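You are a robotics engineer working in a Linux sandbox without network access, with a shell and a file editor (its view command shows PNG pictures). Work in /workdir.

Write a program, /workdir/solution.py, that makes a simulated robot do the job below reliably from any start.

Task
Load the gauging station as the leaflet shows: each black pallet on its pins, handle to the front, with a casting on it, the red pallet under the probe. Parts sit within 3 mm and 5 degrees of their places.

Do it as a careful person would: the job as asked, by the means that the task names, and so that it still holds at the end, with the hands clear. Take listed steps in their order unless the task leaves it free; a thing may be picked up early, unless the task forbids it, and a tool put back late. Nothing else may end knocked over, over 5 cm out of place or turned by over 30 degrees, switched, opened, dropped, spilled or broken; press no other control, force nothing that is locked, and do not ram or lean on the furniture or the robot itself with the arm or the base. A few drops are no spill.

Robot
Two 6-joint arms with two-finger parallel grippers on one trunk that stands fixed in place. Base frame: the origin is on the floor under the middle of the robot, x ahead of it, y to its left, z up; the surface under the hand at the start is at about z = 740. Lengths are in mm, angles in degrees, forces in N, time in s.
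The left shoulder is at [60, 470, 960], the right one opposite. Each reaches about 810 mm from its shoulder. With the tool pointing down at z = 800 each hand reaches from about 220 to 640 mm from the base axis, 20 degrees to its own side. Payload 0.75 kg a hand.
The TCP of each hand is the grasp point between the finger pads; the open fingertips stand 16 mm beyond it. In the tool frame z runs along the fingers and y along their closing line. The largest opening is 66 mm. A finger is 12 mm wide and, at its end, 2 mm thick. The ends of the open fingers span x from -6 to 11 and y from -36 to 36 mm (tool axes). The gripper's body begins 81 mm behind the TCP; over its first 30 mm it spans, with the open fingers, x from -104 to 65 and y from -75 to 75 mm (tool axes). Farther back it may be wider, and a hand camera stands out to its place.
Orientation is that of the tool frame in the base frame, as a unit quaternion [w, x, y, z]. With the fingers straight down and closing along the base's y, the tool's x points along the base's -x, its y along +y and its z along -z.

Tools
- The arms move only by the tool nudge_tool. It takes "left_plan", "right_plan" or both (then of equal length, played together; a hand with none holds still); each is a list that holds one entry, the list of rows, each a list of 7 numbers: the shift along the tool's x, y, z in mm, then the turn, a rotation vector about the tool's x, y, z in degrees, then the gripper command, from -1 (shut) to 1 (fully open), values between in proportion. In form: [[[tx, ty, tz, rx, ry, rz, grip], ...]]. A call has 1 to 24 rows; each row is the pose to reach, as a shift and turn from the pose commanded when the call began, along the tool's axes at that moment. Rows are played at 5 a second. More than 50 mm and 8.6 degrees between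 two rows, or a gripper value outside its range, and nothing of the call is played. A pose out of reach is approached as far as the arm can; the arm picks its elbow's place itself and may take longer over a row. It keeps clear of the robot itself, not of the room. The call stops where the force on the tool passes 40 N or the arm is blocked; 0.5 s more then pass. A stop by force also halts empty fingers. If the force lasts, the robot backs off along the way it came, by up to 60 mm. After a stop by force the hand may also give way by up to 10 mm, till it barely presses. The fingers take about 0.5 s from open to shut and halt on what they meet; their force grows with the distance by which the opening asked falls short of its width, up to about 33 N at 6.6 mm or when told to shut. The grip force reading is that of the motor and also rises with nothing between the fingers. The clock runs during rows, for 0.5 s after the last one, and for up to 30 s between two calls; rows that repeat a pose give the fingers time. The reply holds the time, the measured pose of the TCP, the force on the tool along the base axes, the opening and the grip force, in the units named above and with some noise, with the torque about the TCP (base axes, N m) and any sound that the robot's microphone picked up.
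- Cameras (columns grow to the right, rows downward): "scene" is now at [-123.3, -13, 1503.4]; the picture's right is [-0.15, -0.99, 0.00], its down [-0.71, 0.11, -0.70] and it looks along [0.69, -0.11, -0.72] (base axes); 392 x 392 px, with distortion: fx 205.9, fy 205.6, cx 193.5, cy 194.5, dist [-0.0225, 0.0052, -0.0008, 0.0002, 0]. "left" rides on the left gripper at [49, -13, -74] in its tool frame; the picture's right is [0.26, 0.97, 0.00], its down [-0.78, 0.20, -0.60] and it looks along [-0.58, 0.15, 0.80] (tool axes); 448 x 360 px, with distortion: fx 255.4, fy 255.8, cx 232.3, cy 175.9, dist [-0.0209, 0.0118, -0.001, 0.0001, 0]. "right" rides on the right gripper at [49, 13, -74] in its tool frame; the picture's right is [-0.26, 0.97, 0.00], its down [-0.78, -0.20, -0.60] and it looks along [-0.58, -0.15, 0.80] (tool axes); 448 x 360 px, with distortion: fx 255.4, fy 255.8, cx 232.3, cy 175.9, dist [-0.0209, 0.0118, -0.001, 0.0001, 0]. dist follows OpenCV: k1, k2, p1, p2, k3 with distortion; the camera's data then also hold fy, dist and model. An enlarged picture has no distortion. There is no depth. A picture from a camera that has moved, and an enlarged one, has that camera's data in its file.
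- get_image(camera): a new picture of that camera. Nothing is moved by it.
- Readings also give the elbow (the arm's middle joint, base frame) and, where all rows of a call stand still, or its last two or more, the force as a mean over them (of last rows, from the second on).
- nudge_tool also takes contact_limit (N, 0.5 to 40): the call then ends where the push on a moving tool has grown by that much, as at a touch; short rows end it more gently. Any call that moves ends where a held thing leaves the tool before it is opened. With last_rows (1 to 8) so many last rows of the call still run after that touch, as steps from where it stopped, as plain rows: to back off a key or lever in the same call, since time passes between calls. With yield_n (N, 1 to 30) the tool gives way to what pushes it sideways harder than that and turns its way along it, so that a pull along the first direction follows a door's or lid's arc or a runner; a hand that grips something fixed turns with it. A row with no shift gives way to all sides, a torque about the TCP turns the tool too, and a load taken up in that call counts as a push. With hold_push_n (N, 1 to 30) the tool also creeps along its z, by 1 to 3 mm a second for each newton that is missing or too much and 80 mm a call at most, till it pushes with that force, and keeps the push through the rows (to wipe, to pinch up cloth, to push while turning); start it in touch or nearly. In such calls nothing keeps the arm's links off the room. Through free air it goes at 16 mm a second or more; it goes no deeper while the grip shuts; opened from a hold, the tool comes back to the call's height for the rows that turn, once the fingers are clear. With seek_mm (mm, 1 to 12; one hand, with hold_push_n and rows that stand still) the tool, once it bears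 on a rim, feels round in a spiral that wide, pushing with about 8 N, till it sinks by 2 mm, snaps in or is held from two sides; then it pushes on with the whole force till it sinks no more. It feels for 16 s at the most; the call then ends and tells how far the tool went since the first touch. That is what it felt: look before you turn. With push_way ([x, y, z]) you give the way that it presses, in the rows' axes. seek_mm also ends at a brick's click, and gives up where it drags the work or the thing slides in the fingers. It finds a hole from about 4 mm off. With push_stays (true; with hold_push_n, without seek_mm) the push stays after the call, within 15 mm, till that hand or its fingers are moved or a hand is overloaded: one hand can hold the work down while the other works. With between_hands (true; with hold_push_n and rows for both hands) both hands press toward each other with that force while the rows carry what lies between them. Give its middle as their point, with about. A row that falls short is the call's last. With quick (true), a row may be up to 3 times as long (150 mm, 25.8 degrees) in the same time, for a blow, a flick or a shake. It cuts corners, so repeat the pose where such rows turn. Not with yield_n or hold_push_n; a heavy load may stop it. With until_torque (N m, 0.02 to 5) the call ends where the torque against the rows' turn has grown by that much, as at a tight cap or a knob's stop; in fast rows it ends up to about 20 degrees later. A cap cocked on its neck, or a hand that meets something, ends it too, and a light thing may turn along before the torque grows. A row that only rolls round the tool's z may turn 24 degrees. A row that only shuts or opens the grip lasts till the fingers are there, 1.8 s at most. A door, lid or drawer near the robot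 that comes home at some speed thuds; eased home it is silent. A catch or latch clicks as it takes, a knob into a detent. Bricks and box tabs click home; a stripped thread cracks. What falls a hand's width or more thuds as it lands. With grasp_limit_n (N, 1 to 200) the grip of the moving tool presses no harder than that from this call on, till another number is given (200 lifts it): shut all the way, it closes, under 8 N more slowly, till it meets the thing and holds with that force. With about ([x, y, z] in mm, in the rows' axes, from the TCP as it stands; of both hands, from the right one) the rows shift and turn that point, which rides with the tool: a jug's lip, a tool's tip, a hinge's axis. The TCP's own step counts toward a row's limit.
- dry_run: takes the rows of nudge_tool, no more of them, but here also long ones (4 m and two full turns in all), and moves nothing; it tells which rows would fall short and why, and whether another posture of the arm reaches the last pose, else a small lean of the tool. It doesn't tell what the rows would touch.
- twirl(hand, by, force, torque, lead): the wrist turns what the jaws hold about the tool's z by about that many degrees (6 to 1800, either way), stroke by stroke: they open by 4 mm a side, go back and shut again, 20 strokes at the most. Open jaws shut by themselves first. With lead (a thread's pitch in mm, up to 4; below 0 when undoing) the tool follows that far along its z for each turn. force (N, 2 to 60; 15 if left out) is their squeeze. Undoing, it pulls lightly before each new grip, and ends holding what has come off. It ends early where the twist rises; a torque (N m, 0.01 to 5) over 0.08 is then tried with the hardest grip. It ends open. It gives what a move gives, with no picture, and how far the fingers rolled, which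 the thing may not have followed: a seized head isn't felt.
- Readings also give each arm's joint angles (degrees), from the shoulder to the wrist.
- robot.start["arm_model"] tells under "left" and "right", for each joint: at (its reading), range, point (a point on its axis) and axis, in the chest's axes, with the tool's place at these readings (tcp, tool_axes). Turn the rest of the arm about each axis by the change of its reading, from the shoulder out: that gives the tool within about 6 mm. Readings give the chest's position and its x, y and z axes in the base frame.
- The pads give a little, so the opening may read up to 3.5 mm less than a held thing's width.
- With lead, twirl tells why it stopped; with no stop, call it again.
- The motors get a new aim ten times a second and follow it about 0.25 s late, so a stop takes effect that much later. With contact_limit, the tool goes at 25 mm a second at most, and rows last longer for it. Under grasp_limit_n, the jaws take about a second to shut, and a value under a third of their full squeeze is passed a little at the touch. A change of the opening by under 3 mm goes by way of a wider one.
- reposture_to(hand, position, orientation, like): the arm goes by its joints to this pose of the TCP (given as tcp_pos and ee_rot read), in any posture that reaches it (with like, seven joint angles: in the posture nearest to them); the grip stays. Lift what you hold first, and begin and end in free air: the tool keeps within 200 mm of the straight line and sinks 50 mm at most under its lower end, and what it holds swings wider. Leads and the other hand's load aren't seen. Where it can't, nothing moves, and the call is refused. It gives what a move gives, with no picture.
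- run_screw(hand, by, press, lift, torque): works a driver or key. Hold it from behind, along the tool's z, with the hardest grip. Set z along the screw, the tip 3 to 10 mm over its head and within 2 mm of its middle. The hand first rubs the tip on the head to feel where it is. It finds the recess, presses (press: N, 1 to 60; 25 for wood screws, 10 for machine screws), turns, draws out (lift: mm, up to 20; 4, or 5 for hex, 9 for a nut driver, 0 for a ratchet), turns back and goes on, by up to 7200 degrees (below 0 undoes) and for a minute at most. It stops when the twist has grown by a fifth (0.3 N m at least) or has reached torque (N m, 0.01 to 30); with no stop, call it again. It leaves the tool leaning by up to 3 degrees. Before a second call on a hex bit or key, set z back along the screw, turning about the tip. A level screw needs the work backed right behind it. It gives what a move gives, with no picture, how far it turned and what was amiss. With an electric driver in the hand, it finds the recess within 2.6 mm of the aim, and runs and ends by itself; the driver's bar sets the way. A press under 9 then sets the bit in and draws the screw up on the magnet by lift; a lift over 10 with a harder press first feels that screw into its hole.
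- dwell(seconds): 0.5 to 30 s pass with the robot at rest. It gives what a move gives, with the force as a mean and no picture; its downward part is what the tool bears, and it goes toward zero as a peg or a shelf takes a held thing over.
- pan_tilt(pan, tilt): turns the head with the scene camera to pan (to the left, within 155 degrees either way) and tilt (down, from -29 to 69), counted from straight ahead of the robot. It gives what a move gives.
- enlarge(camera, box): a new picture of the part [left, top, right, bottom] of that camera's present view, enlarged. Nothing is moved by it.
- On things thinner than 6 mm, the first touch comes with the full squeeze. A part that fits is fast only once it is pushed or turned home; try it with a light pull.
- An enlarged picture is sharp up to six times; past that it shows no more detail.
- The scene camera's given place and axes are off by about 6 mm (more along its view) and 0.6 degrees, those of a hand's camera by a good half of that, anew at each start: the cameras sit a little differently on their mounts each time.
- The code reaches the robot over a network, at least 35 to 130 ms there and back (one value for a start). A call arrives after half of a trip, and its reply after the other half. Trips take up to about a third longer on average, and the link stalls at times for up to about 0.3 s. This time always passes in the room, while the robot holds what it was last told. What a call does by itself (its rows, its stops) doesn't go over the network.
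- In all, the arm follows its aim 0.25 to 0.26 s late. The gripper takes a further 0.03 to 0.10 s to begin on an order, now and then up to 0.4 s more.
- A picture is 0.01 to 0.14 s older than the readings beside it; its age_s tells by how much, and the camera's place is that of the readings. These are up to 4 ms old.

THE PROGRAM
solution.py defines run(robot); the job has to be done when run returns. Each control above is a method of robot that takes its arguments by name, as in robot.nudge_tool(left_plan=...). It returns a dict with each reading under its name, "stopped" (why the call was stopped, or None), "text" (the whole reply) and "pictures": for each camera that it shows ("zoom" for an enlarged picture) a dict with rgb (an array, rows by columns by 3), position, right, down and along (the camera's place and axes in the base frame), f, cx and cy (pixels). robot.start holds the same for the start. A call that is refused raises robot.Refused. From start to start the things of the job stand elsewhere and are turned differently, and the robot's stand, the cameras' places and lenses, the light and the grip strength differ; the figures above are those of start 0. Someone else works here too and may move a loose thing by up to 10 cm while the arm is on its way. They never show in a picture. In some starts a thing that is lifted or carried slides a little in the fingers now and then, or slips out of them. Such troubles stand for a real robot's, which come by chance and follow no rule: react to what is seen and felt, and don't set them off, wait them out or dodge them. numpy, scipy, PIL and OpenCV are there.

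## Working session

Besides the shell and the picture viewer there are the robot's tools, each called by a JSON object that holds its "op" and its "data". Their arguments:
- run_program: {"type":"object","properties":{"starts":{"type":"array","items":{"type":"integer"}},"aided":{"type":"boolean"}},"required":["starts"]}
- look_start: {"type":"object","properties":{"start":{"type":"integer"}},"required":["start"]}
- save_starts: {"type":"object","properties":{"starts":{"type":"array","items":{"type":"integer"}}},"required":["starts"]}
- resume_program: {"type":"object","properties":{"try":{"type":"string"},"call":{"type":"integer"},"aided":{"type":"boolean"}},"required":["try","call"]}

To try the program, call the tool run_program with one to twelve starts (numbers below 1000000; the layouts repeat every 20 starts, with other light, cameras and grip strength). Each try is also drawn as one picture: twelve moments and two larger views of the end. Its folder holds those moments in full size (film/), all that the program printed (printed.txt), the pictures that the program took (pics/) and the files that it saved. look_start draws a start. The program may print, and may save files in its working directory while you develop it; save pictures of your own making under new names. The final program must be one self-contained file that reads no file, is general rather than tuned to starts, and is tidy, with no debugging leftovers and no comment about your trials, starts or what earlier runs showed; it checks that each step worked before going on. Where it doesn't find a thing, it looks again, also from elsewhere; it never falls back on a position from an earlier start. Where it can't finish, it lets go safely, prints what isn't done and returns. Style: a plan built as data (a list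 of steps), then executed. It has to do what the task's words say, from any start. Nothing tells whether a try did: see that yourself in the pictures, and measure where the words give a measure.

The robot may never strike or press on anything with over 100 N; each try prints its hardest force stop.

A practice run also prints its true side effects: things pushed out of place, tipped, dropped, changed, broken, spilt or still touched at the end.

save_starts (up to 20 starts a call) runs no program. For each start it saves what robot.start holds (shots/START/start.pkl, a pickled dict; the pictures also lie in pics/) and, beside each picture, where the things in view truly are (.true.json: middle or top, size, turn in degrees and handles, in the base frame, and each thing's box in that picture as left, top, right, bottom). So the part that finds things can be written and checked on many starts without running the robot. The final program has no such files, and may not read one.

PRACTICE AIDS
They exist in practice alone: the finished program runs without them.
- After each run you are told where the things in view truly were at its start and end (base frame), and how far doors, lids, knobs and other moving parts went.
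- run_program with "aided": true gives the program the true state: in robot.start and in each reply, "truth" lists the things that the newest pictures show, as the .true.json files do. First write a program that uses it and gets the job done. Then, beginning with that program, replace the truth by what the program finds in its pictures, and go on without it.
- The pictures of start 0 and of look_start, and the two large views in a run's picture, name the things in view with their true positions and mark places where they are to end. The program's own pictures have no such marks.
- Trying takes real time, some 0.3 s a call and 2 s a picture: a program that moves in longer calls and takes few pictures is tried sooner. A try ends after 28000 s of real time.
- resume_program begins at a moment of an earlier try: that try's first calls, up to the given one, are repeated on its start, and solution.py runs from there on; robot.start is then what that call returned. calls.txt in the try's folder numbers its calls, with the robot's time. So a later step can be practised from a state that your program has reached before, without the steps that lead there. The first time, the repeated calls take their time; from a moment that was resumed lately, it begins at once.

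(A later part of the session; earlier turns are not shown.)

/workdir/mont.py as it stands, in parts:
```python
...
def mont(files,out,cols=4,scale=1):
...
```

```bash
cd /workdir && ls && cat src/a_base.py src/b_shapes.py
```

```text
dev.py
devv.py
explib.py
geo1.py
geo2.pkl
geo2.py
kin0.py
mont.py
pics
runs
shots
solution.py
src
start0
survey
t1.py
t2.py
t3.py
t4.py
t5.py
view
vis.py
import itertools
from dataclasses import dataclass

import cv2
import numpy as np
from scipy.spatial.transform import Rotation

# ---------------------------------------------------------------- poses (4 x 4, mm and degrees)

inv = np.linalg.inv
norm = np.linalg.norm


def turn(vector):
    """The rotation matrix of a rotation vector."""
    return cv2.Rodrigues(np.radians(np.asarray(vector, float)))[0]


def rotvec(matrix):
    return np.degrees(Rotation.from_matrix(matrix[:3, :3]).as_rotvec())


def frame(position=(0, 0, 0), axes=None):
    pose = np.eye(4)
    pose[:3, 3] = position
    if axes is not None:
        pose[:3, :3] = axes
    return pose


def level(x, y, z, yaw=0.0):
    return frame((x, y, z), turn((0, 0, yaw)))


def shifted(pose, x=0.0, y=0.0, z=0.0):
    return frame((x, y, z)) @ pose


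def apply(pose, points):
    return np.asarray(points, float) @ pose[:3, :3].T + pose[:3, 3]


def yaw_of(pose):
    return np.degrees(np.arctan2(pose[1, 0] - pose[0, 1], pose[0, 0] + pose[1, 1]))


def tilt_of(pose):
    return np.degrees(np.arccos(np.clip(pose[2, 2], -1, 1)))


def wrap(angle, period=360.0):
    return (angle + period / 2) % period - period / 2


def blend(first, second, share):
    axes = turn(share * rotvec(second[:3, :3] @ first[:3, :3].T)) @ first[:3, :3]
    return frame(first[:3, 3] + share * (second[:3, 3] - first[:3, 3]), axes)


def gap(first, second):
    """The distance and the angle between two poses."""
    return norm(first[:3, 3] - second[:3, 3]), norm(rotvec(first[:3, :3].T @ second[:3, :3]))


# ---------------------------------------------------------------- shapes of the things

# How the colour changes from the inside of an outline to its outside.
DARK = np.array([0.25, 0.5, 0.25])
BRIGHT = -DARK
RED = np.array([-0.6, 0.5, 0.1])
BLUE = np.array([0.5, 0.2, -0.7])
# From where an outline is one: only where its side wall faces the camera, or only where not.
NEAR, ALWAYS, FAR = 1, 0, -1


def edge_rows(points, outward, colour, seen, along=None):
    """Edge samples, a row each: place, tangent, outward normal, colour step, NEAR/ALWAYS/FAR."""
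    count = len(points)
    along = np.cross([0, 0, 1.0], outward) if along is None else along
    columns = [np.broadcast_to(c, (count, 3)) for c in (points, along, outward, colour)]
    return np.column_stack(columns + [np.full(count, seen)])


def arc(x, y, z, radius, colour, seen=ALWAYS, count=10, start=0.0, span=360.0):
    angles = np.radians(start + span * (np.arange(count) + 0.5) / count)
    outward = np.column_stack([np.cos(angles), np.sin(angles), np.zeros(count)])
    return edge_rows([x, y, z] + radius * outward, outward, colour, seen)


def line(first, second, outward, colour, seen=ALWAYS, spacing=6.0):
    first, way = np.array(first, float), np.subtract(second, first)
    count = max(1, round(norm(way) / spacing))
    points = first + np.outer((np.arange(count) + 0.5) / count, way)
    return edge_rows(points, np.array(outward, float), colour, seen, way / norm(way))


def outline(x0, x1, y0, y1, z, radius, colour, seen=ALWAYS, spacing=6.0):
    """A level rectangle with rounded corners."""
    a, b, c, d = x0 + radius, x1 - radius, y0 + radius, y1 - radius
    rows = [line((a, y0, z), (b, y0, z), (0, -1, 0), colour, seen, spacing),
            line((a, y1, z), (b, y1, z), (0, 1, 0), colour, seen, spacing),
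            line((x0, c, z), (x0, d, z), (-1, 0, 0), colour, seen, spacing),
            line((x1, c, z), (x1, d, z), (1, 0, 0), colour, seen, spacing)]
    if radius > 4:
        for quarter, (x, y) in enumerate([(b, d), (a, d), (a, c), (b, c)]):
            rows.append(arc(x, y, z, radius, colour, seen, 2, 90 * quarter, 90))
    return np.vstack(rows)


def moved_edges(rows, pose):
    axes = pose[:3, :3].T
    return np.column_stack([apply(pose, rows[:, :3]), rows[:, 3:6] @ axes, rows[:, 6:9] @ axes, rows[:, 9:]])


def corners(x, y):
    return itertools.product((-x, x), (-y, y))


class Shape:
    """A rigid thing: the edges that show in a picture, and the boxes and upright drums that it fills."""

    def __init__(self, edges=(), boxes=(), drums=()):
        self.edges = np.vstack(edges) if len(edges) else np.zeros((0, 13))
        self.boxes = np.array(boxes, float).reshape(-1, 3, 2)  # x0, x1, y0, y1, z0, z1
        self.drums = np.array(drums, float).reshape(-1, 5)  # x, y, radius, z0, z1

    def hides(self, eye, points, margin):
        """Which points it hides from the eye when grown by margin; all in its own frame."""
        ways = eye - points
        ways = np.where(np.abs(ways) < 1e-6, 1e-6, ways)[:, None]
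        bounds = (self.boxes + [-margin, margin] - points[:, None, :, None]) / ways[..., None]
        enter, leave = bounds.min(axis=3).max(axis=2), bounds.max(axis=3).min(axis=2)
        hidden = (np.maximum(enter, 0) < np.minimum(leave, 1)).any(axis=1)
        offset = points[:, None, :2] - self.drums[:, :2]
        flat = (ways[..., :2] ** 2).sum(axis=2)
        nearest = -(offset * ways[..., :2]).sum(axis=2) / flat
        half = nearest ** 2 - ((offset ** 2).sum(axis=2) - (self.drums[:, 2] + margin) ** 2) / flat
        root = np.sqrt(np.maximum(half, 0))
        ends = (self.drums[:, 3:] + [-margin, margin] - points[:, None, 2:]) / ways[..., 2:]
        enter = np.maximum(np.maximum(nearest - root, ends.min(axis=2)), 0)
        leave = np.minimum(np.minimum(nearest + root, ends.max(axis=2)), 1)
        return hidden | ((half > 0) & (enter < leave)).any(axis=1)

    def distance(self, points):
        """From each point, given in its own frame, to its nearest solid."""
        points = points[:, None]
        beyond = np.maximum(self.boxes[..., 0] - points, points - self.boxes[..., 1])
        radial = norm(points[..., :2] - self.drums[:, :2], axis=2) - self.drums[:, 2]
        axial = np.maximum(self.drums[:, 3] - points[..., 2], points[..., 2] - self.drums[:, 4])
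        parts = [norm(np.maximum(d, 0), axis=2) + np.minimum(d.max(axis=2), 0)
                 for d in (beyond, np.stack([radial, axial], axis=2))]
        return np.hstack(parts).min(axis=1)


PIN_SPACING, PIN_HEIGHT = 28.0, 7.0  # a pin from the middle of its nest, and over its plate
STORE_TOP, GAUGE_TOP, GAUGE_Y = 62.0, 20.0, -245.0
BOSS_TOP, SPIGOT_TOP = 20.0, 34.0


def pallet_shape(red):
    """Origin under the middle of the body; the handle points along -x."""
    body = RED if red else DARK
    edges = [outline(-50, 50, -40, 40, 15.8, 8, body, FAR), outline(-50, 50, -40, 40, 0.2, 8, DARK, NEAR),
             outline(-50, 50, -40, 40, 15.6, 8, BRIGHT, NEAR, spacing=12)]
    edges += [arc(x, 0, 16, 6.8, -RED if red else DARK, count=14) for x in (-PIN_SPACING, PIN_SPACING)]
    edges += [arc(x, y, 16.3, 2.6, -RED if red else BRIGHT, count=6) for x, y in corners(41, 31)]
    edges += [arc(x, 0, 30.3, 2.8, DARK, count=6) for x in (-60, -85)]
    handle = outline(-97.5, -40.5, -14.5, 14.5, 29.5, 2, BRIGHT, NEAR)
    foot = outline(-98, -40, -15, 15, 6.3, 2, DARK, NEAR)
    back = outline(-97.7, -40.3, -14.7, 14.7, 29.7, 2, DARK, FAR)
    edges += [handle, foot[foot[:, 0] < -55], back[back[:, 0] < -72]]
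    if red:
        edges += [arc(0, 0, 37.8, 19.8, -RED, FAR, count=24), arc(0, 0, 38, 19.6, BRIGHT, NEAR, count=24),
                  arc(0, 0, 38, 9.0, DARK, count=12)]
        top = (0, 0, 20, 20, 38)
    else:
        edges += [arc(0, 0, SPIGOT_TOP - 0.5, 7.2, BRIGHT, count=14),
                  arc(0, 0, BOSS_TOP - 0.2, 17.3, BRIGHT, NEAR, count=20)]
        top = (0, 0, 8, BOSS_TOP, SPIGOT_TOP)
    boxes = [(-50, 50, -32, 32, 0, 16), (-42, 42, -40, 40, 0, 16), (-98, -50, -15, 15, 6, 30), (-50, -40, -15, 15, 16, 30)]
    drums = [(0, 0, 17.5, 16, BOSS_TOP), top] + [(x, y, 8, 0, 16) for x, y in corners(42, 32)]
    return Shape(edges, boxes, drums)


def station_shape():
    """Origin on the table under the middle nest of the store; the nests lie along y."""
    nest = [arc(x, y, 0.2, 2.7, DARK, count=8) for x, y in corners(45, 27)]
    nest += [arc(x, 0, 4.5, 6, BRIGHT, NEAR, count=12) for x in (-PIN_SPACING, PIN_SPACING)]
    nest += [outline(-53.7, 53.7, -35.7, 35.7, -0.3, 2, BRIGHT, spacing=12)]
    places = [level(0, y, STORE_TOP) for y in (-100, 0, 100)] + [level(0, GAUGE_Y, GAUGE_TOP, 90)]
    edges = [moved_edges(np.vstack(nest), place) for place in places]
    edges += [arc(x, y, 13.5, 4.2, DARK, count=8) for x in (-70, 70) for y in (-300, 140)]
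    edges += [outline(-80, 80, -320, 164, 11.6, 2, RED * [1, 1, -1], FAR, spacing=25)]
    boxes = [(-80, 80, -320, 164, 0, 12), (-36, 36, GAUGE_Y - 54, GAUGE_Y + 54, 12, GAUGE_TOP),
             (-78, 78, GAUGE_Y - 13, GAUGE_Y + 13, 138, 165)]
    boxes += [(-54, 54, y - 36, y + 36, 56, STORE_TOP) for y in (-100, 0, 100)]
    boxes += [(x - 10, x + 10, -155, 155, 12, 56) for x in (-44, 44)]
    drums = [(x, GAUGE_Y, radius, 12, top) for x in (-64, 64) for radius, top in ((11, 140), (15, 19))]
    drums += [(0, GAUGE_Y, 3, 90, 120), (0, GAUGE_Y, 9, 112, 140), (0, GAUGE_Y, 13, 165, 188)]
    return Shape(edges, boxes, drums)


def casting_shape():
    """Origin under the middle of the bore; a lug points along x."""
    edges = [arc(0, 0, 20, 25, BRIGHT, count=36), arc(0, 0, 20, 19.5, DARK, count=30),
             arc(0, 0, 12, 13.5, BRIGHT, count=20), arc(0, 0, 12, 8.8, DARK, count=16)]
    return Shape(edges, drums=[(0, 0, 25, 0, 3)] + [
        (22.3 * np.cos(a), 22.3 * np.sin(a), 2.8, 0, 20) for a in np.radians(np.arange(0, 360, 12))])


SHAPES = {"black": pallet_shape(False), "red": pallet_shape(True), "casting": casting_shape(),
          "station": station_shape(),
          "tray": Shape([outline(-50, 50, -150, 150, 13.5, 10, BLUE, FAR, 12), outline(-50, 50, -150, 150, 0.5, 10, BLUE, NEAR, 12)],
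                        [(-50, 50, -150, 150, 0, 4), (-50, -47, -150, 150, 0, 14), (47, 50, -150, 150, 0, 14),
                         (-50, 50, -150, -147, 0, 14), (-50, 50, 147, 150, 0, 14)])}
```

```bash
cd /workdir && cat src/c_vision.py explib.py dev.py devv.py mont.py
```

```text
# ---------------------------------------------------------------- fitting shapes to pictures

class View:
    """A picture with its camera."""

    def __init__(self, picture):
        self.rgb = np.ascontiguousarray(picture["rgb"], np.float32)
        self.size = np.array(self.rgb.shape[1::-1])
        self.f = np.array([picture["f"], picture.get("fy", picture["f"])], float)
        self.centre = np.array([picture["cx"], picture["cy"]], float)
        self.dist = np.array(picture.get("dist", np.zeros(5)), float)
        axes = np.column_stack([picture[key] for key in ("right", "down", "along")])
        self.pose = frame(picture["position"], Rotation.from_matrix(axes).as_matrix())
        self.blurs = {}

    def pixels(self, points):
        """Where points, given in the camera's frame, show."""
        xy = points[..., :2] / np.maximum(points[..., 2:], 1.0)
        if self.dist.any():
            k1, k2, p1, p2, k3 = self.dist
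            x, y = xy[..., 0], xy[..., 1]
            r = np.minimum(x * x + y * y, 4.0)
            gain = 1 + r * (k1 + r * (k2 + r * k3))
            xy = np.stack([x * gain + 2 * p1 * x * y + p2 * (r + 2 * x * x),
                           y * gain + p1 * (r + 2 * y * y) + 2 * p2 * x * y], axis=-1)
        return xy * self.f + self.centre

    def shows(self, pixels, border=3):
        return ((pixels > border) & (pixels < self.size - 1 - border)).all(axis=-1)

    def colours(self, pixels, blur):
        if blur not in self.blurs:
            self.blurs[blur] = cv2.GaussianBlur(self.rgb, (0, 0), blur)
        pixels = pixels.astype(np.float32)
        return cv2.remap(self.blurs[blur], pixels[..., 0], pixels[..., 1], cv2.INTER_LINEAR,
                         borderMode=cv2.BORDER_REPLICATE)


def visible_edges(shape, pose, screens):
    """The edges of a shape that the camera can see; screens are (shape, pose, margin), all in its frame."""
    edges = shape.edges
    eye = inv(pose)[:3, 3]
    sight = eye - edges[:, :3]
    sight /= norm(sight, axis=1, keepdims=True)
    facing = (sight * edges[:, 6:9]).sum(axis=1)
    keep = np.select([edges[:, 12] == NEAR, edges[:, 12] == FAR], [facing > 0.12, facing < 0.02], True)
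    edges = edges[keep & (sight[:, 2] > 0.1)]
    edges = edges[~shape.hides(eye, edges[:, :3], -0.8)]
    for other, other_pose, margin in screens:
        back = inv(other_pose)
        edges = edges[~other.hides(back[:3, 3], apply(back @ pose, edges[:, :3]), margin)]
    return edges


def edge_image(view, edges, pose):
    """The edges that fall in the picture, with their pixels and their outward normals there."""
    points = apply(pose, edges[:, :3])
    pixels = view.pixels(points)
    keep = view.shows(pixels) & (points[:, 2] > 20)
    edges, points, pixels = edges[keep], points[keep], pixels[keep]
    along, outward = (view.pixels(points + 0.2 * edges[:, k:k + 3] @ pose[:3, :3].T) - pixels for k in (3, 6))
    normals = along[:, ::-1] * [1, -1] / (norm(along, axis=1, keepdims=True) + 1e-9)
    return edges, pixels, normals * np.sign((normals * outward).sum(axis=1, keepdims=True))


def edge_strength(before, after, colour):
    """The colour step between two pixels, as far as it is the expected one, against their brightness."""
    return ((after - before) * colour).sum(axis=-1) / ((after + before).mean(axis=-1) / 2 + 40)


def search(view, shape, guesses, screens, reach, blur=2.0):
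    """Slide each guess over the picture by up to reach pixels; the best (score, pose) first."""
    steps = np.arange(-int(reach / blur), int(reach / blur) + 1) * blur
    shifts = np.stack(np.meshgrid(steps, steps), axis=-1).reshape(-1, 2)
    shifts = shifts[norm(shifts, axis=1) <= reach]
    results = []
    for guess in guesses:
        edges, pixels, normals = edge_image(view, visible_edges(shape, guess, screens), guess)
        if len(edges) < 12:
            continue
        every = slice(None, None, 1 + len(edges) // 200)
        edges, spots, half = edges[every], pixels[every] + shifts[:, None], normals[every] * blur
        strength = edge_strength(view.colours(spots - half, blur), view.colours(spots + half, blur), edges[:, 9:12])
        scores = np.tanh(strength / 0.12).mean(axis=1)
        middle = pixels.mean(axis=0) - view.centre
        old, new = (np.append(p / view.f, 1) for p in (middle, middle + shifts[scores.argmax()]))
        axis = np.cross(old, new) / (norm(old) * norm(new))
        results.append((scores.max(), frame(axes=turn(np.degrees(axis))) @ guess))
    return sorted(results, key=lambda result: -result[0])


def nearest_steps(view, edges, pixels, normals, reach):
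    """How far along each normal the fitting colour step lies, and how strong it is."""
    pitch = max(0.5, reach / 8)
    steps = pitch * np.arange(-int(reach / pitch) - 2, int(reach / pitch) + 3)
    spots = pixels[:, None] + steps[:, None] * normals[:, None]
    side = (normals[:, ::-1] * [1, -1])[:, None]
    profile = sum(view.colours(spots + k * side, 0.8 if reach < 6 else 1.4) for k in (-1, 0, 1)) / 3
    rise = ((profile[:, 2:] - profile[:, :-2]) * edges[:, None, 9:12]).sum(axis=2)
    rise /= 2 * pitch * (profile.mean(axis=(1, 2))[:, None] + 40)
    middle, steps = rise[:, 1:-1], steps[2:-2]
    peak = (middle >= rise[:, :-2]) & (middle > rise[:, 2:]) & (middle > 0)
    best = (np.sqrt(np.abs(middle)) * peak * np.exp(-0.7 * (steps / reach) ** 2)).argmax(axis=1)
    rows = np.arange(len(best))
    before, top, after = (rise[rows, best + k] for k in (0, 1, 2))
    fine = 0.5 * (before - after) / np.minimum(before - 2 * top + after, -1e-9)
    return steps[best] + pitch * np.clip(fine, -0.5, 0.5), top * peak[rows, best]


@dataclass
class Fit:
    pose: np.ndarray
    share: float = 0.0  # of the edges that should show, those that do
    count: int = 0
    spread: np.ndarray = None  # covariance of shift and turn, in the thing's own axes


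def fit(views, shape, pose, screens=(), prior=None, slack=(30, 30, 30, 20, 20, 20), reaches=(8, 5, 3, 2, 2)):
    """Fit a shape's pose in the camera's frame to pictures from one place.

    It is drawn toward prior, the less the greater the slack of each shift and turn in its own axes."""
    prior = pose if prior is None else prior
    pull = np.diag(1 / np.square(np.array(slack, float)))
    result = Fit(pose)
    for reach in reaches:
        visible = visible_edges(shape, pose, screens)
        rows, misses, weights = [], [], []
        for view in views:
            edges, pixels, normals = edge_image(view, visible, pose)
            if not len(edges):
                continue
            miss, strength = nearest_steps(view, edges, pixels, normals, reach)
            points = apply(pose, edges[:, :3])
            push = normals * view.f / points[:, 2:]
            push = np.column_stack([push, -(push * points[:, :2]).sum(axis=1) / points[:, 2]]) @ pose[:3, :3]
            rows.append(np.hstack([push, np.radians(np.cross(edges[:, :3], push))]))
            misses.append(miss)
            weights.append(np.clip((strength - 0.005) / 0.03, 0, 1))
        if sum(map(len, rows)) < 12:
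            return Fit(pose)
        rows, misses, weights = np.vstack(rows), np.concatenate(misses), np.concatenate(weights)
        to_prior = inv(pose) @ prior
        to_prior = np.concatenate([to_prior[:3, 3], rotvec(to_prior)])
        step = np.zeros(6)
        for width in reach * np.array([1.0, 0.6, 0.4, 0.35]):
            trust = weights / (1 + ((misses - rows @ step) / width) ** 2) ** 2 / max(0.7, reach / 4) ** 2
            normal = rows.T @ (rows * trust[:, None]) + pull
            step = np.linalg.solve(normal, rows.T @ (trust * misses) + pull @ to_prior)
        pose = pose @ frame(step[:3], turn(step[3:]))
        found = (weights > 0.1) & (np.abs(misses - rows @ step) < 1.3)
        result = Fit(pose, found.mean(), int(found.sum()), inv(normal))
    return result

import numpy as np, cv2, pickle, time
from scipy.spatial.transform import Rotation as Rot
np.set_printoptions(precision=2,suppress=True,linewidth=200)
def q2R(q): return Rot.from_quat([q[1],q[2],q[3],q[0]]).as_matrix()
DOWN=np.array([[-1,0,0],[0,1,0],[0,0,-1.]])
def Rz(a): return Rot.from_euler('z',a,degrees=True).as_matrix()
def Ry(a): return Rot.from_euler('y',a,degrees=True).as_matrix()
def Rx(a): return Rot.from_euler('x',a,degrees=True).as_matrix()
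def tool(yaw,tilt=0): return Rz(yaw)@Ry(-tilt)@DOWN
class X:
    def __init__(s,robot):
        s.r=robot; st=robot.start; s.last=st
        s.cmd={h:(np.array(st[h+'_tcp_pos']),q2R(st[h+'_ee_rot'])) for h in('left','right')}
        s.g={'left':1,'right':1}; s.verbose=False; s.log=[]; s.n=0
    def rec(s,name,r):
        s.n+=1
        if 'clock' in r: s.last=r
        s.log.append((s.n,name,{k:v for k,v in r.items() if k!='pictures'},{h:(c[0].copy(),c[1].copy()) for h,c in s.cmd.items()}))
        pickle.dump(s.log,open('log.pkl','wb'))
        return r
    def show(s,h):
        r=s.last; p,R=s.cmd[h]
        print(s.n,h,'t',r['clock'],'cmd',p,'err',np.array(r[h+'_tcp_pos'])-p,'rot',np.degrees(Rot.from_matrix(q2R(r[h+'_ee_rot'])@R.T).as_rotvec()),'F',r[h+'_force'],'T',r[h+'_ft_torque'],'w',r[h+'_width'],r[h+'_finger_force'],r['stopped'])
    def move(s,opts={},step=40,hold=1,**tg):
        n=1; d={}
        for h,(p,R) in tg.items():
            p0,R0=s.cmd[h]
            t=R0.T@(np.array(p)-p0); r=np.degrees(Rot.from_matrix(R0.T@R).as_rotvec())
            d[h]=(t,r); n=max(n,int(np.ceil(np.linalg.norm(t)/step)),int(np.ceil(np.linalg.norm(r)/8)))
        a={h+'_plan':[[[float(x) for x in (*(t*min(k,n)/n),*(r*min(k,n)/n),s.g[h])] for k in range(1,min(24,n+hold)+1)]] for h,(t,r) in d.items()}
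        r=s.r.nudge_tool(**a,**opts)
        for h,(p,R) in tg.items(): s.cmd[h]=(np.array(p,float),R)
        s.rec('move',r)
        for h in tg:
            if s.verbose or 'reach' in r['text'] or r['stopped']: s.show(h); print([l for l in r['text'].split('\n') if 'reach' in l])
        return r
    def grip(s,h,g,opts={}):
        s.g[h]=g
        r=s.r.nudge_tool(**{h+'_plan':[[[0,0,0,0,0,0,g]]*3]},**opts); s.rec('grip',r); s.show(h); return r
    def img(s,c): return s.rec('img',s.r.get_image(camera=c))['pictures'][c]
    def zoom(s,c,box): return s.rec('zoom',s.r.enlarge(camera=c,box=[int(b) for b in box]))['pictures']['zoom']
    def zoomat(s,c,p,P,w):
        u=proj(p,P); k=p['rgb'].shape[0]/p['rgb'].shape[1]
        H,W=p['rgb'].shape[:2]; u=np.clip(u,[w/2,k*w/2],[W-w/2,H-k*w/2])
        return s.zoom(c,[u[0]-w/2,u[1]-k*w/2,u[0]+w/2,u[1]+k*w/2])
    def pan(s,pan,tilt): return s.rec('pan',s.r.pan_tilt(pan=pan,tilt=tilt))
def proj(p,P):
    d=np.array(P)-p['position']; z=d@p['along']
    return np.array([p['cx']+p['f']*(d@p['right'])/z,p['cy']+p['f']*(d@p['down'])/z])
L1=np.hypot(59.55,300); PHI=np.degrees(np.arctan2(59.55,300))
def ik(h,p,R):
    sg=1 if h=='left' else -1
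    w=np.array(p)-199.7*R[:,2]-[60,470*sg,960]
    a=np.degrees(np.arctan2(w[1],w[0])); r=np.hypot(w[0],w[1]); d2=w@w
    b=np.arccos(np.clip((d2-L1**2-300**2)/(2*L1*300),-1,1))
    up=np.degrees(np.arctan2(r,w[2])-np.arctan2(300*np.sin(b),L1+300*np.cos(b)))
    q1=up-PHI; q3=np.degrees(b)+PHI
    M=(Rz(a)@Ry(q1+q3)).T@R
    q4,q5,q6=np.degrees([np.arctan2(M[1,2],M[0,2]),np.arccos(M[2,2]),np.arctan2(M[2,1],-M[2,0])])
    return np.array([-sg*a,q1,0,q3,-sg*q4,q5,-sg*q6])
import json,cv2,numpy as np,glob,pickle
from scipy.spatial.transform import Rotation as Rot
from mont import mont
np.set_printoptions(precision=2,suppress=True,linewidth=200)
def load(path):
    if not path.endswith('.png'): path=glob.glob(path+'*.png')[0]
    p=json.load(open(path[:-4]+'.json'))
    for k in ('position','right','down','along','dist'):
        if k in p: p[k]=np.array(p[k],float)
    p['rgb']=cv2.imread(path)[...,::-1].copy()
    return p
def proj(p,P):
    d=np.asarray(P,float)-p['position']; z=d@p['along']
    x=d@p['right']/z; y=d@p['down']/z
    if 'dist' in p:
        k1,k2,p1,p2,k3=p['dist']; r=x*x+y*y; g=1+r*(k1+r*(k2+r*k3))
        x,y=x*g+2*p1*x*y+p2*(r+2*x*x),y*g+p1*(r+2*y*y)+2*p2*x*y
    return np.stack([p['cx']+p['f']*x,p['cy']+p.get('fy',p['f'])*y],-1)
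def hit(p,u,v,z):
    d=p['along']+p['right']*(u-p['cx'])/p['f']+p['down']*(v-p['cy'])/p.get('fy',p['f'])
    return p['position']+d*(z-p['position'][2])/d[2]
import json,glob,pickle,os,time
for f in sorted(glob.glob('/workdir/src/[a-y]_*.py')): exec(compile(open(f).read(),f,'exec'))
from dev import load,mont
from explib import q2R
np.set_printoptions(precision=2,suppress=True,linewidth=200)
def draw(view,items,k=2):
    im=cv2.resize(np.clip(view.rgb[...,::-1],0,255).astype(np.uint8),None,fx=k,fy=k,interpolation=cv2.INTER_CUBIC)
    for it in items:
        shape,pose=it[:2]; screens=it[2] if len(it)>2 else ()
        e,px,n=edge_image(view,visible_edges(shape,pose,screens),pose)
        if not len(e): continue
        m,s=nearest_steps(view,e,px,n,2)
        for u,nn,mm,ss in zip(px,n,m,s):
            t=np.array([nn[1],-nn[0]])*1.2
            cv2.line(im,tuple((((u-t+.5)*k-.5)*16).round().astype(int)),tuple((((u+t+.5)*k-.5)*16).round().astype(int)),(0,255,0) if ss>0.008 and abs(mm)<1.3 else (255,0,255),1,cv2.LINE_AA,4)
    return im
import sys,cv2,numpy as np,glob,os
def mont(files,out,cols=4,scale=1):
    ims=[]
    for f in files:
        im=cv2.imread(f) if isinstance(f,str) else f
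        if scale!=1: im=cv2.resize(im,None,fx=scale,fy=scale,interpolation=cv2.INTER_CUBIC if scale>1 else cv2.INTER_AREA)
        if isinstance(f,str): cv2.putText(im,os.path.basename(f)[:-4],(3,14),0,0.5,(0,255,255),1)
        ims.append(im)
    h=max(i.shape[0] for i in ims); w=max(i.shape[1] for i in ims)
    rows=(len(ims)+cols-1)//cols
    M=np.zeros((rows*h,cols*w,3),np.uint8)
    for k,i in enumerate(ims): M[k//cols*h:k//cols*h+i.shape[0],k%cols*w:k%cols*w+i.shape[1]]=i
    cv2.imwrite(out,M)
if __name__=='__main__':
    mont(sys.argv[4:],sys.argv[1],int(sys.argv[2]),float(sys.argv[3]))
```

View /workdir/start0/pics/000_scene.png

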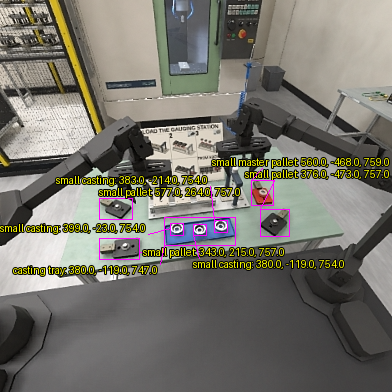

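```bash
cd /workdir && ls runs runs/003_start0/pics runs/004_start0/pics runs/009_start0/pics runs/010_start0/pics | grep -v json | tr '\n' ' '; cat t4.py; ls view | head -50
```

```text
runs: 002_start1 003_start0 004_start0 005_start1 005_start10 005_start3 005_start4 006_start0 006_start11 006_start2 006_start5 006_start6 006_start7 006_start8 006_start9 007_start12 007_start13 007_start14 007_start15 007_start16 007_start17 007_start18 007_start19 008_start0 009_start0 010_start0 011_start0  runs/003_start0/pics: 000_left.png 000_right.png 000_scene.png 003_scene.png 004_zoom.png 005_zoom.png 006_zoom.png 007_zoom.png 008_zoom.png 009_zoom.png 010_zoom.png 011_zoom.png 012_zoom.png 013_zoom.png 014_zoom.png 015_zoom.png  runs/004_start0/pics: 000_left.png 000_right.png 000_scene.png 003_scene.png 004_zoom.png 005_zoom.png 006_zoom.png 007_zoom.png 008_zoom.png 010_left.png 011_zoom.png 014_left.png 015_zoom.png 017_left.png 018_zoom.png 022_left.png 023_zoom.png 026_left.png 027_zoom.png 028_scene.png 029_zoom.png 031_left.png 032_zoom.png 035_left.png 036_zoom.png 040_right.png 041_zoom.png 042_scene.png 043_zoom.png 045_right.png 046_zoom.png 047_scene.png 048_zoom.png 050_right.png 051_zoom.png  runs/009_start0/pics: 000_left.png 000_right.png 000_scene.png 005_right.png 006_zoom.png 009_right.png 010_zoom.png 014_right.png 015_zoom.png 018_right.png 019_zoom.png 025_right.png 027_zoom.png 028_zoom.png 031_right.png 032_zoom.png 037_right.png 038_zoom.png 044_left.png 045_zoom.png 049_left.png 050_zoom.png 053_left.png 054_zoom.png 059_left.png 060_zoom.png  runs/010_start0/pics: 000_left.png 000_right.png 000_scene.png 005_left.png 007_left.png 009_left.png 011_left.png 015_right.png 017_right.png 019_right.png 022_right.png 025_left.png 028_left.png 030_left.png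 032_left.png 036_left.png 038_left.png 040_scene.png 041_zoom.png 045_right.png 046_zoom.png def run(robot):
    x=X(robot); x.verbose=False
    x.move(left=([300,480,1100],DOWN),right=([300,-480,1100],DOWN))
    x.move(left=([400,400,900],DOWN))
    for g in (1,0.5,-0.15,-1):
        x.grip('left',g); x.img('left')
    x.move(right=([500,-620,860],tool(0,0)))
    for g in (1,0.5,-0.15,-1):
        x.grip('right',g); x.img('right')
    x.grip('left',1)
    x.move(left=([343,300,850],tool(-90,25)))
    x.img('left')
    x.move(left=([343,260,760],tool(-90,25)),step=15)
    x.img('left'); x.show('left')
    x.grip('left',-1)
    x.img('left')
    r=x.move(left=([343,260,860],tool(-90,25)),step=15); x.show('left'); print(r['truth'])
    x.img('left')
    x.move(left=([400,150,900],tool(0,25)))
    r=x.move(left=([480,35,870],tool(0,25))); x.show('left')
    r=robot.get_image(camera='left'); print(r['truth'])
    r=x.move(left=([487,35,840],tool(0,25))); x.show('left')
    x.img('left')
    x.pan(0,50)
    p=x.img('scene'); x.zoomat('scene',p,[540,35,820],70)
    x.move(right=([450,-400,1050],tool(0,0)))
    x.move(right=([500,-160,1010],tool(80,10)))
    p=x.img('right'); x.zoomat('right',p,[540,35,820],180)
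m.png
m2.png
scenes0.png
scenes1.png
```

```bash
cd /workdir && python3 mont.py view/m.png 4 1 $(for s in 0 1 2 3 4 5 6 7; do ls survey/$s/pics/010*.png; done)
```

```text
(no output)
```

View /workdir/view/m.png

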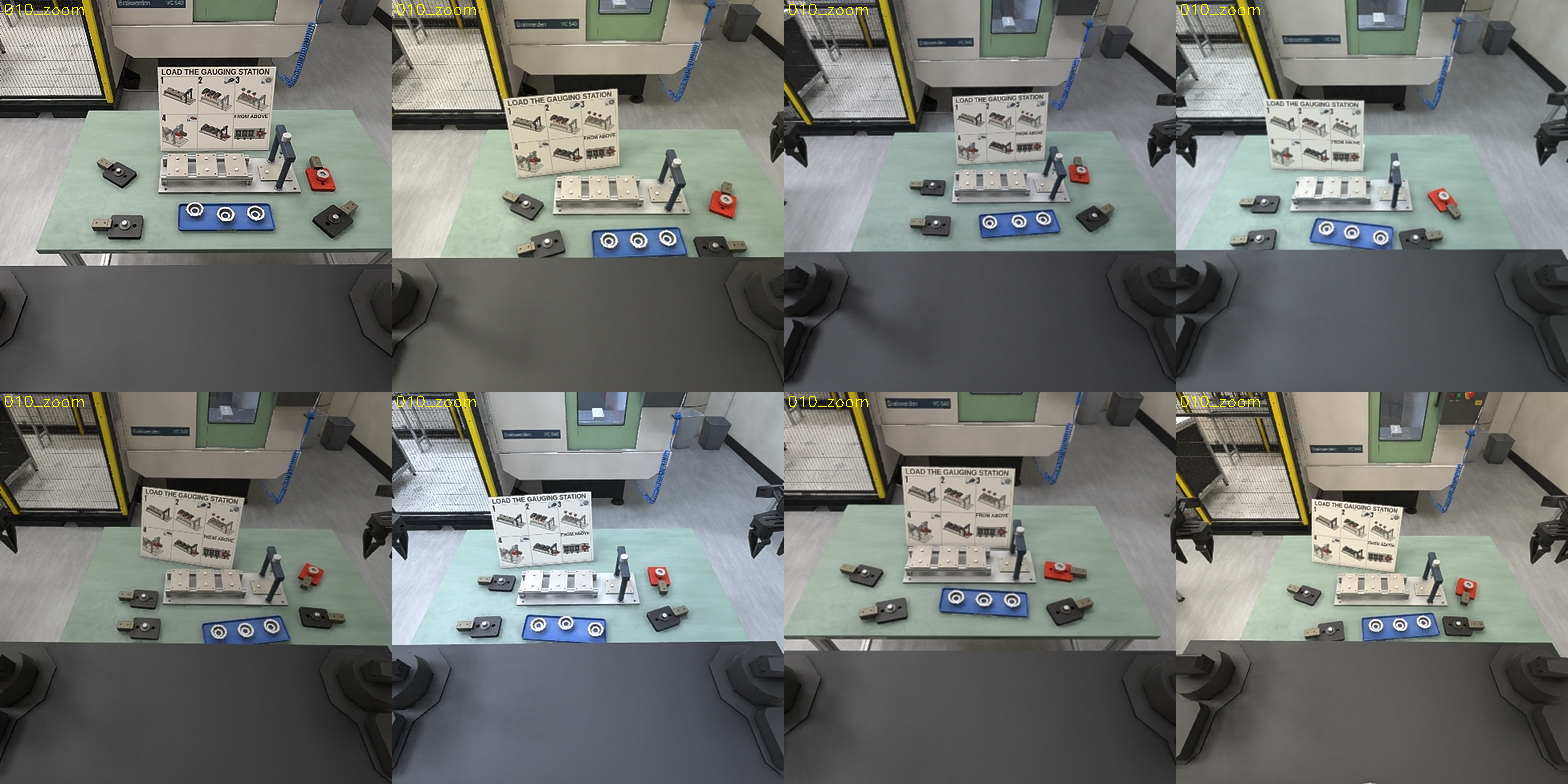

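```bash
cd /workdir && python3 mont.py view/m.png 4 1 runs/010_start0/pics/0{25,28,30,32,36,38,41,45,46}*.png runs/003_start0/pics/00{5,6,7}*.png
```

```text
(no output)
```

View /workdir/view/m.png

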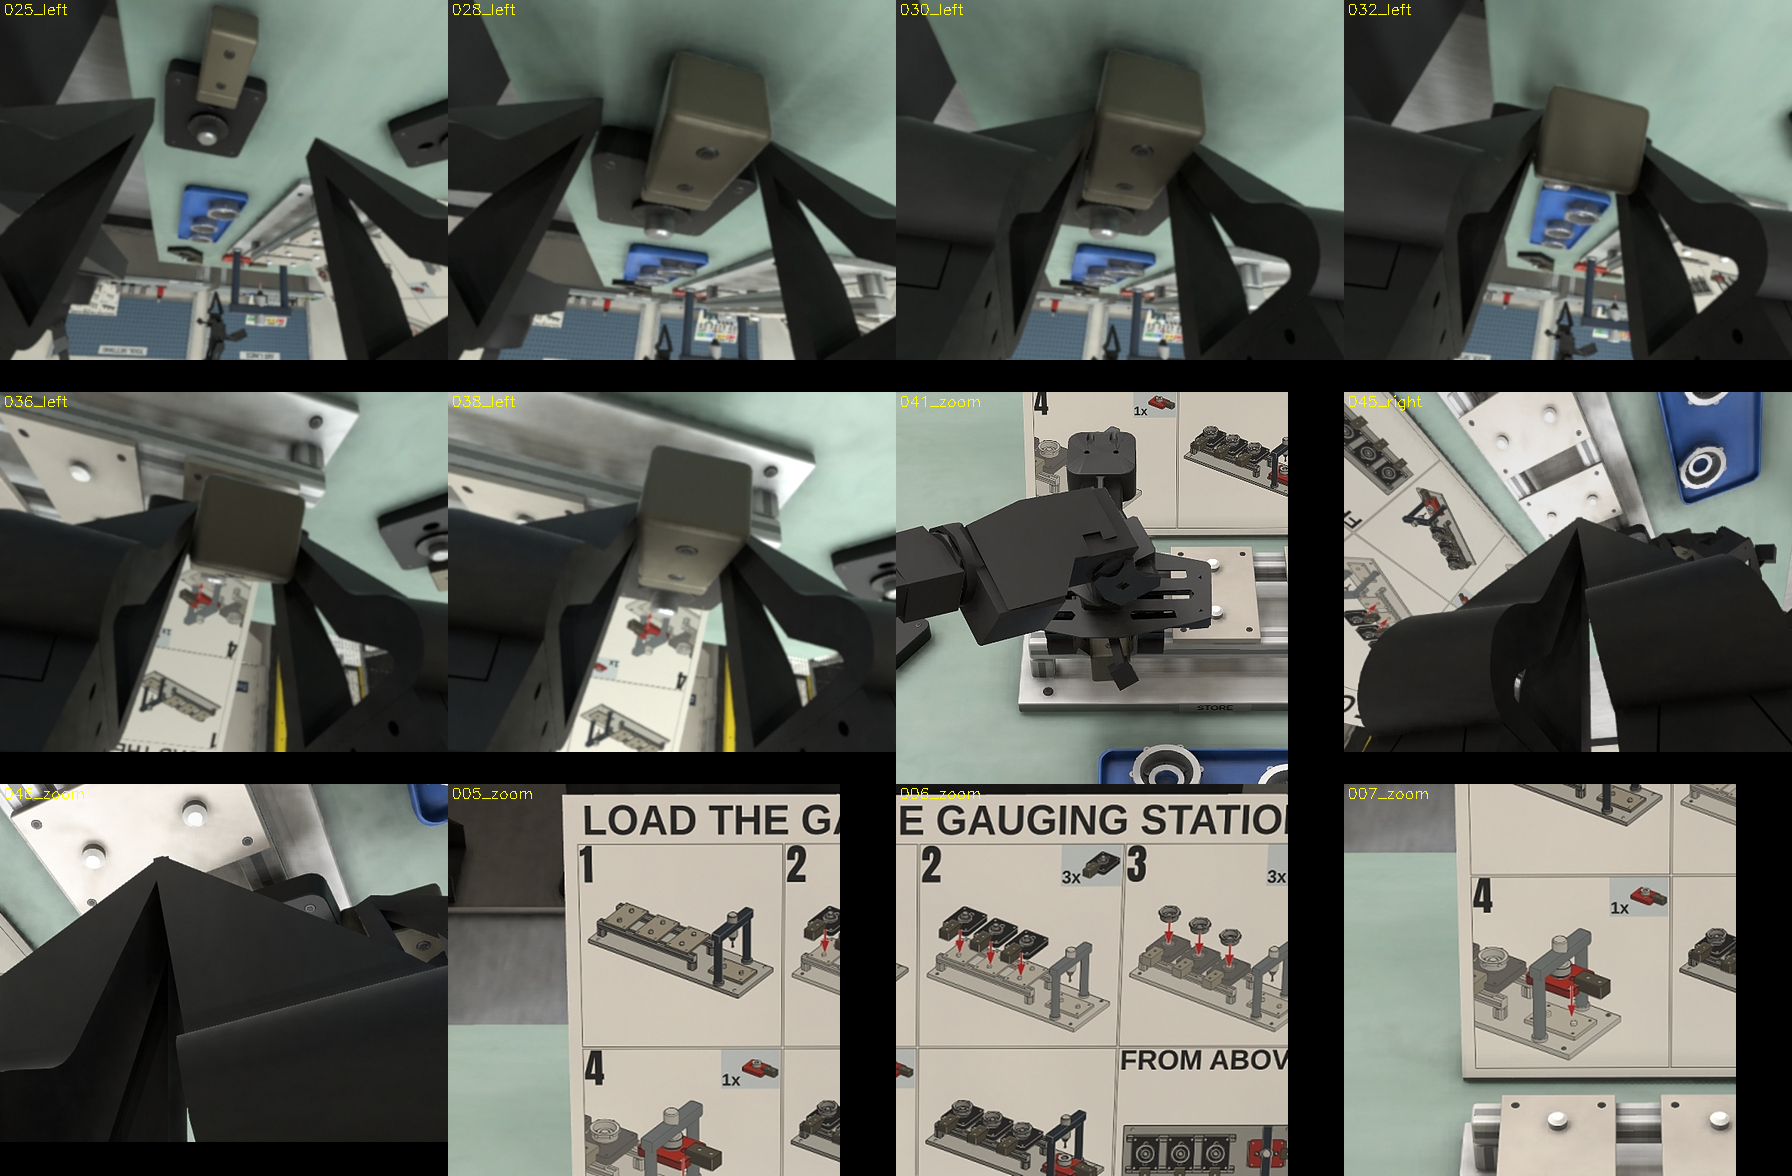

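```bash
cd /workdir && cat > g1.py <<'E'
from devv import *
ims=[]
for n in ('005_left','007_left','009_left','015_right','017_right','019_right'):
    im=cv2.imread(f'runs/010_start0/pics/{n}.png').astype(float)
    im=(255*(im/255)**0.55).astype(np.uint8)
    im=cv2.resize(im,None,fx=1.4,fy=1.4,interpolation=cv2.INTER_CUBIC)
    ims.append(im)
mont(ims,'view/m.png',3)
E
python3 g1.py
```

```text
(no output)
```

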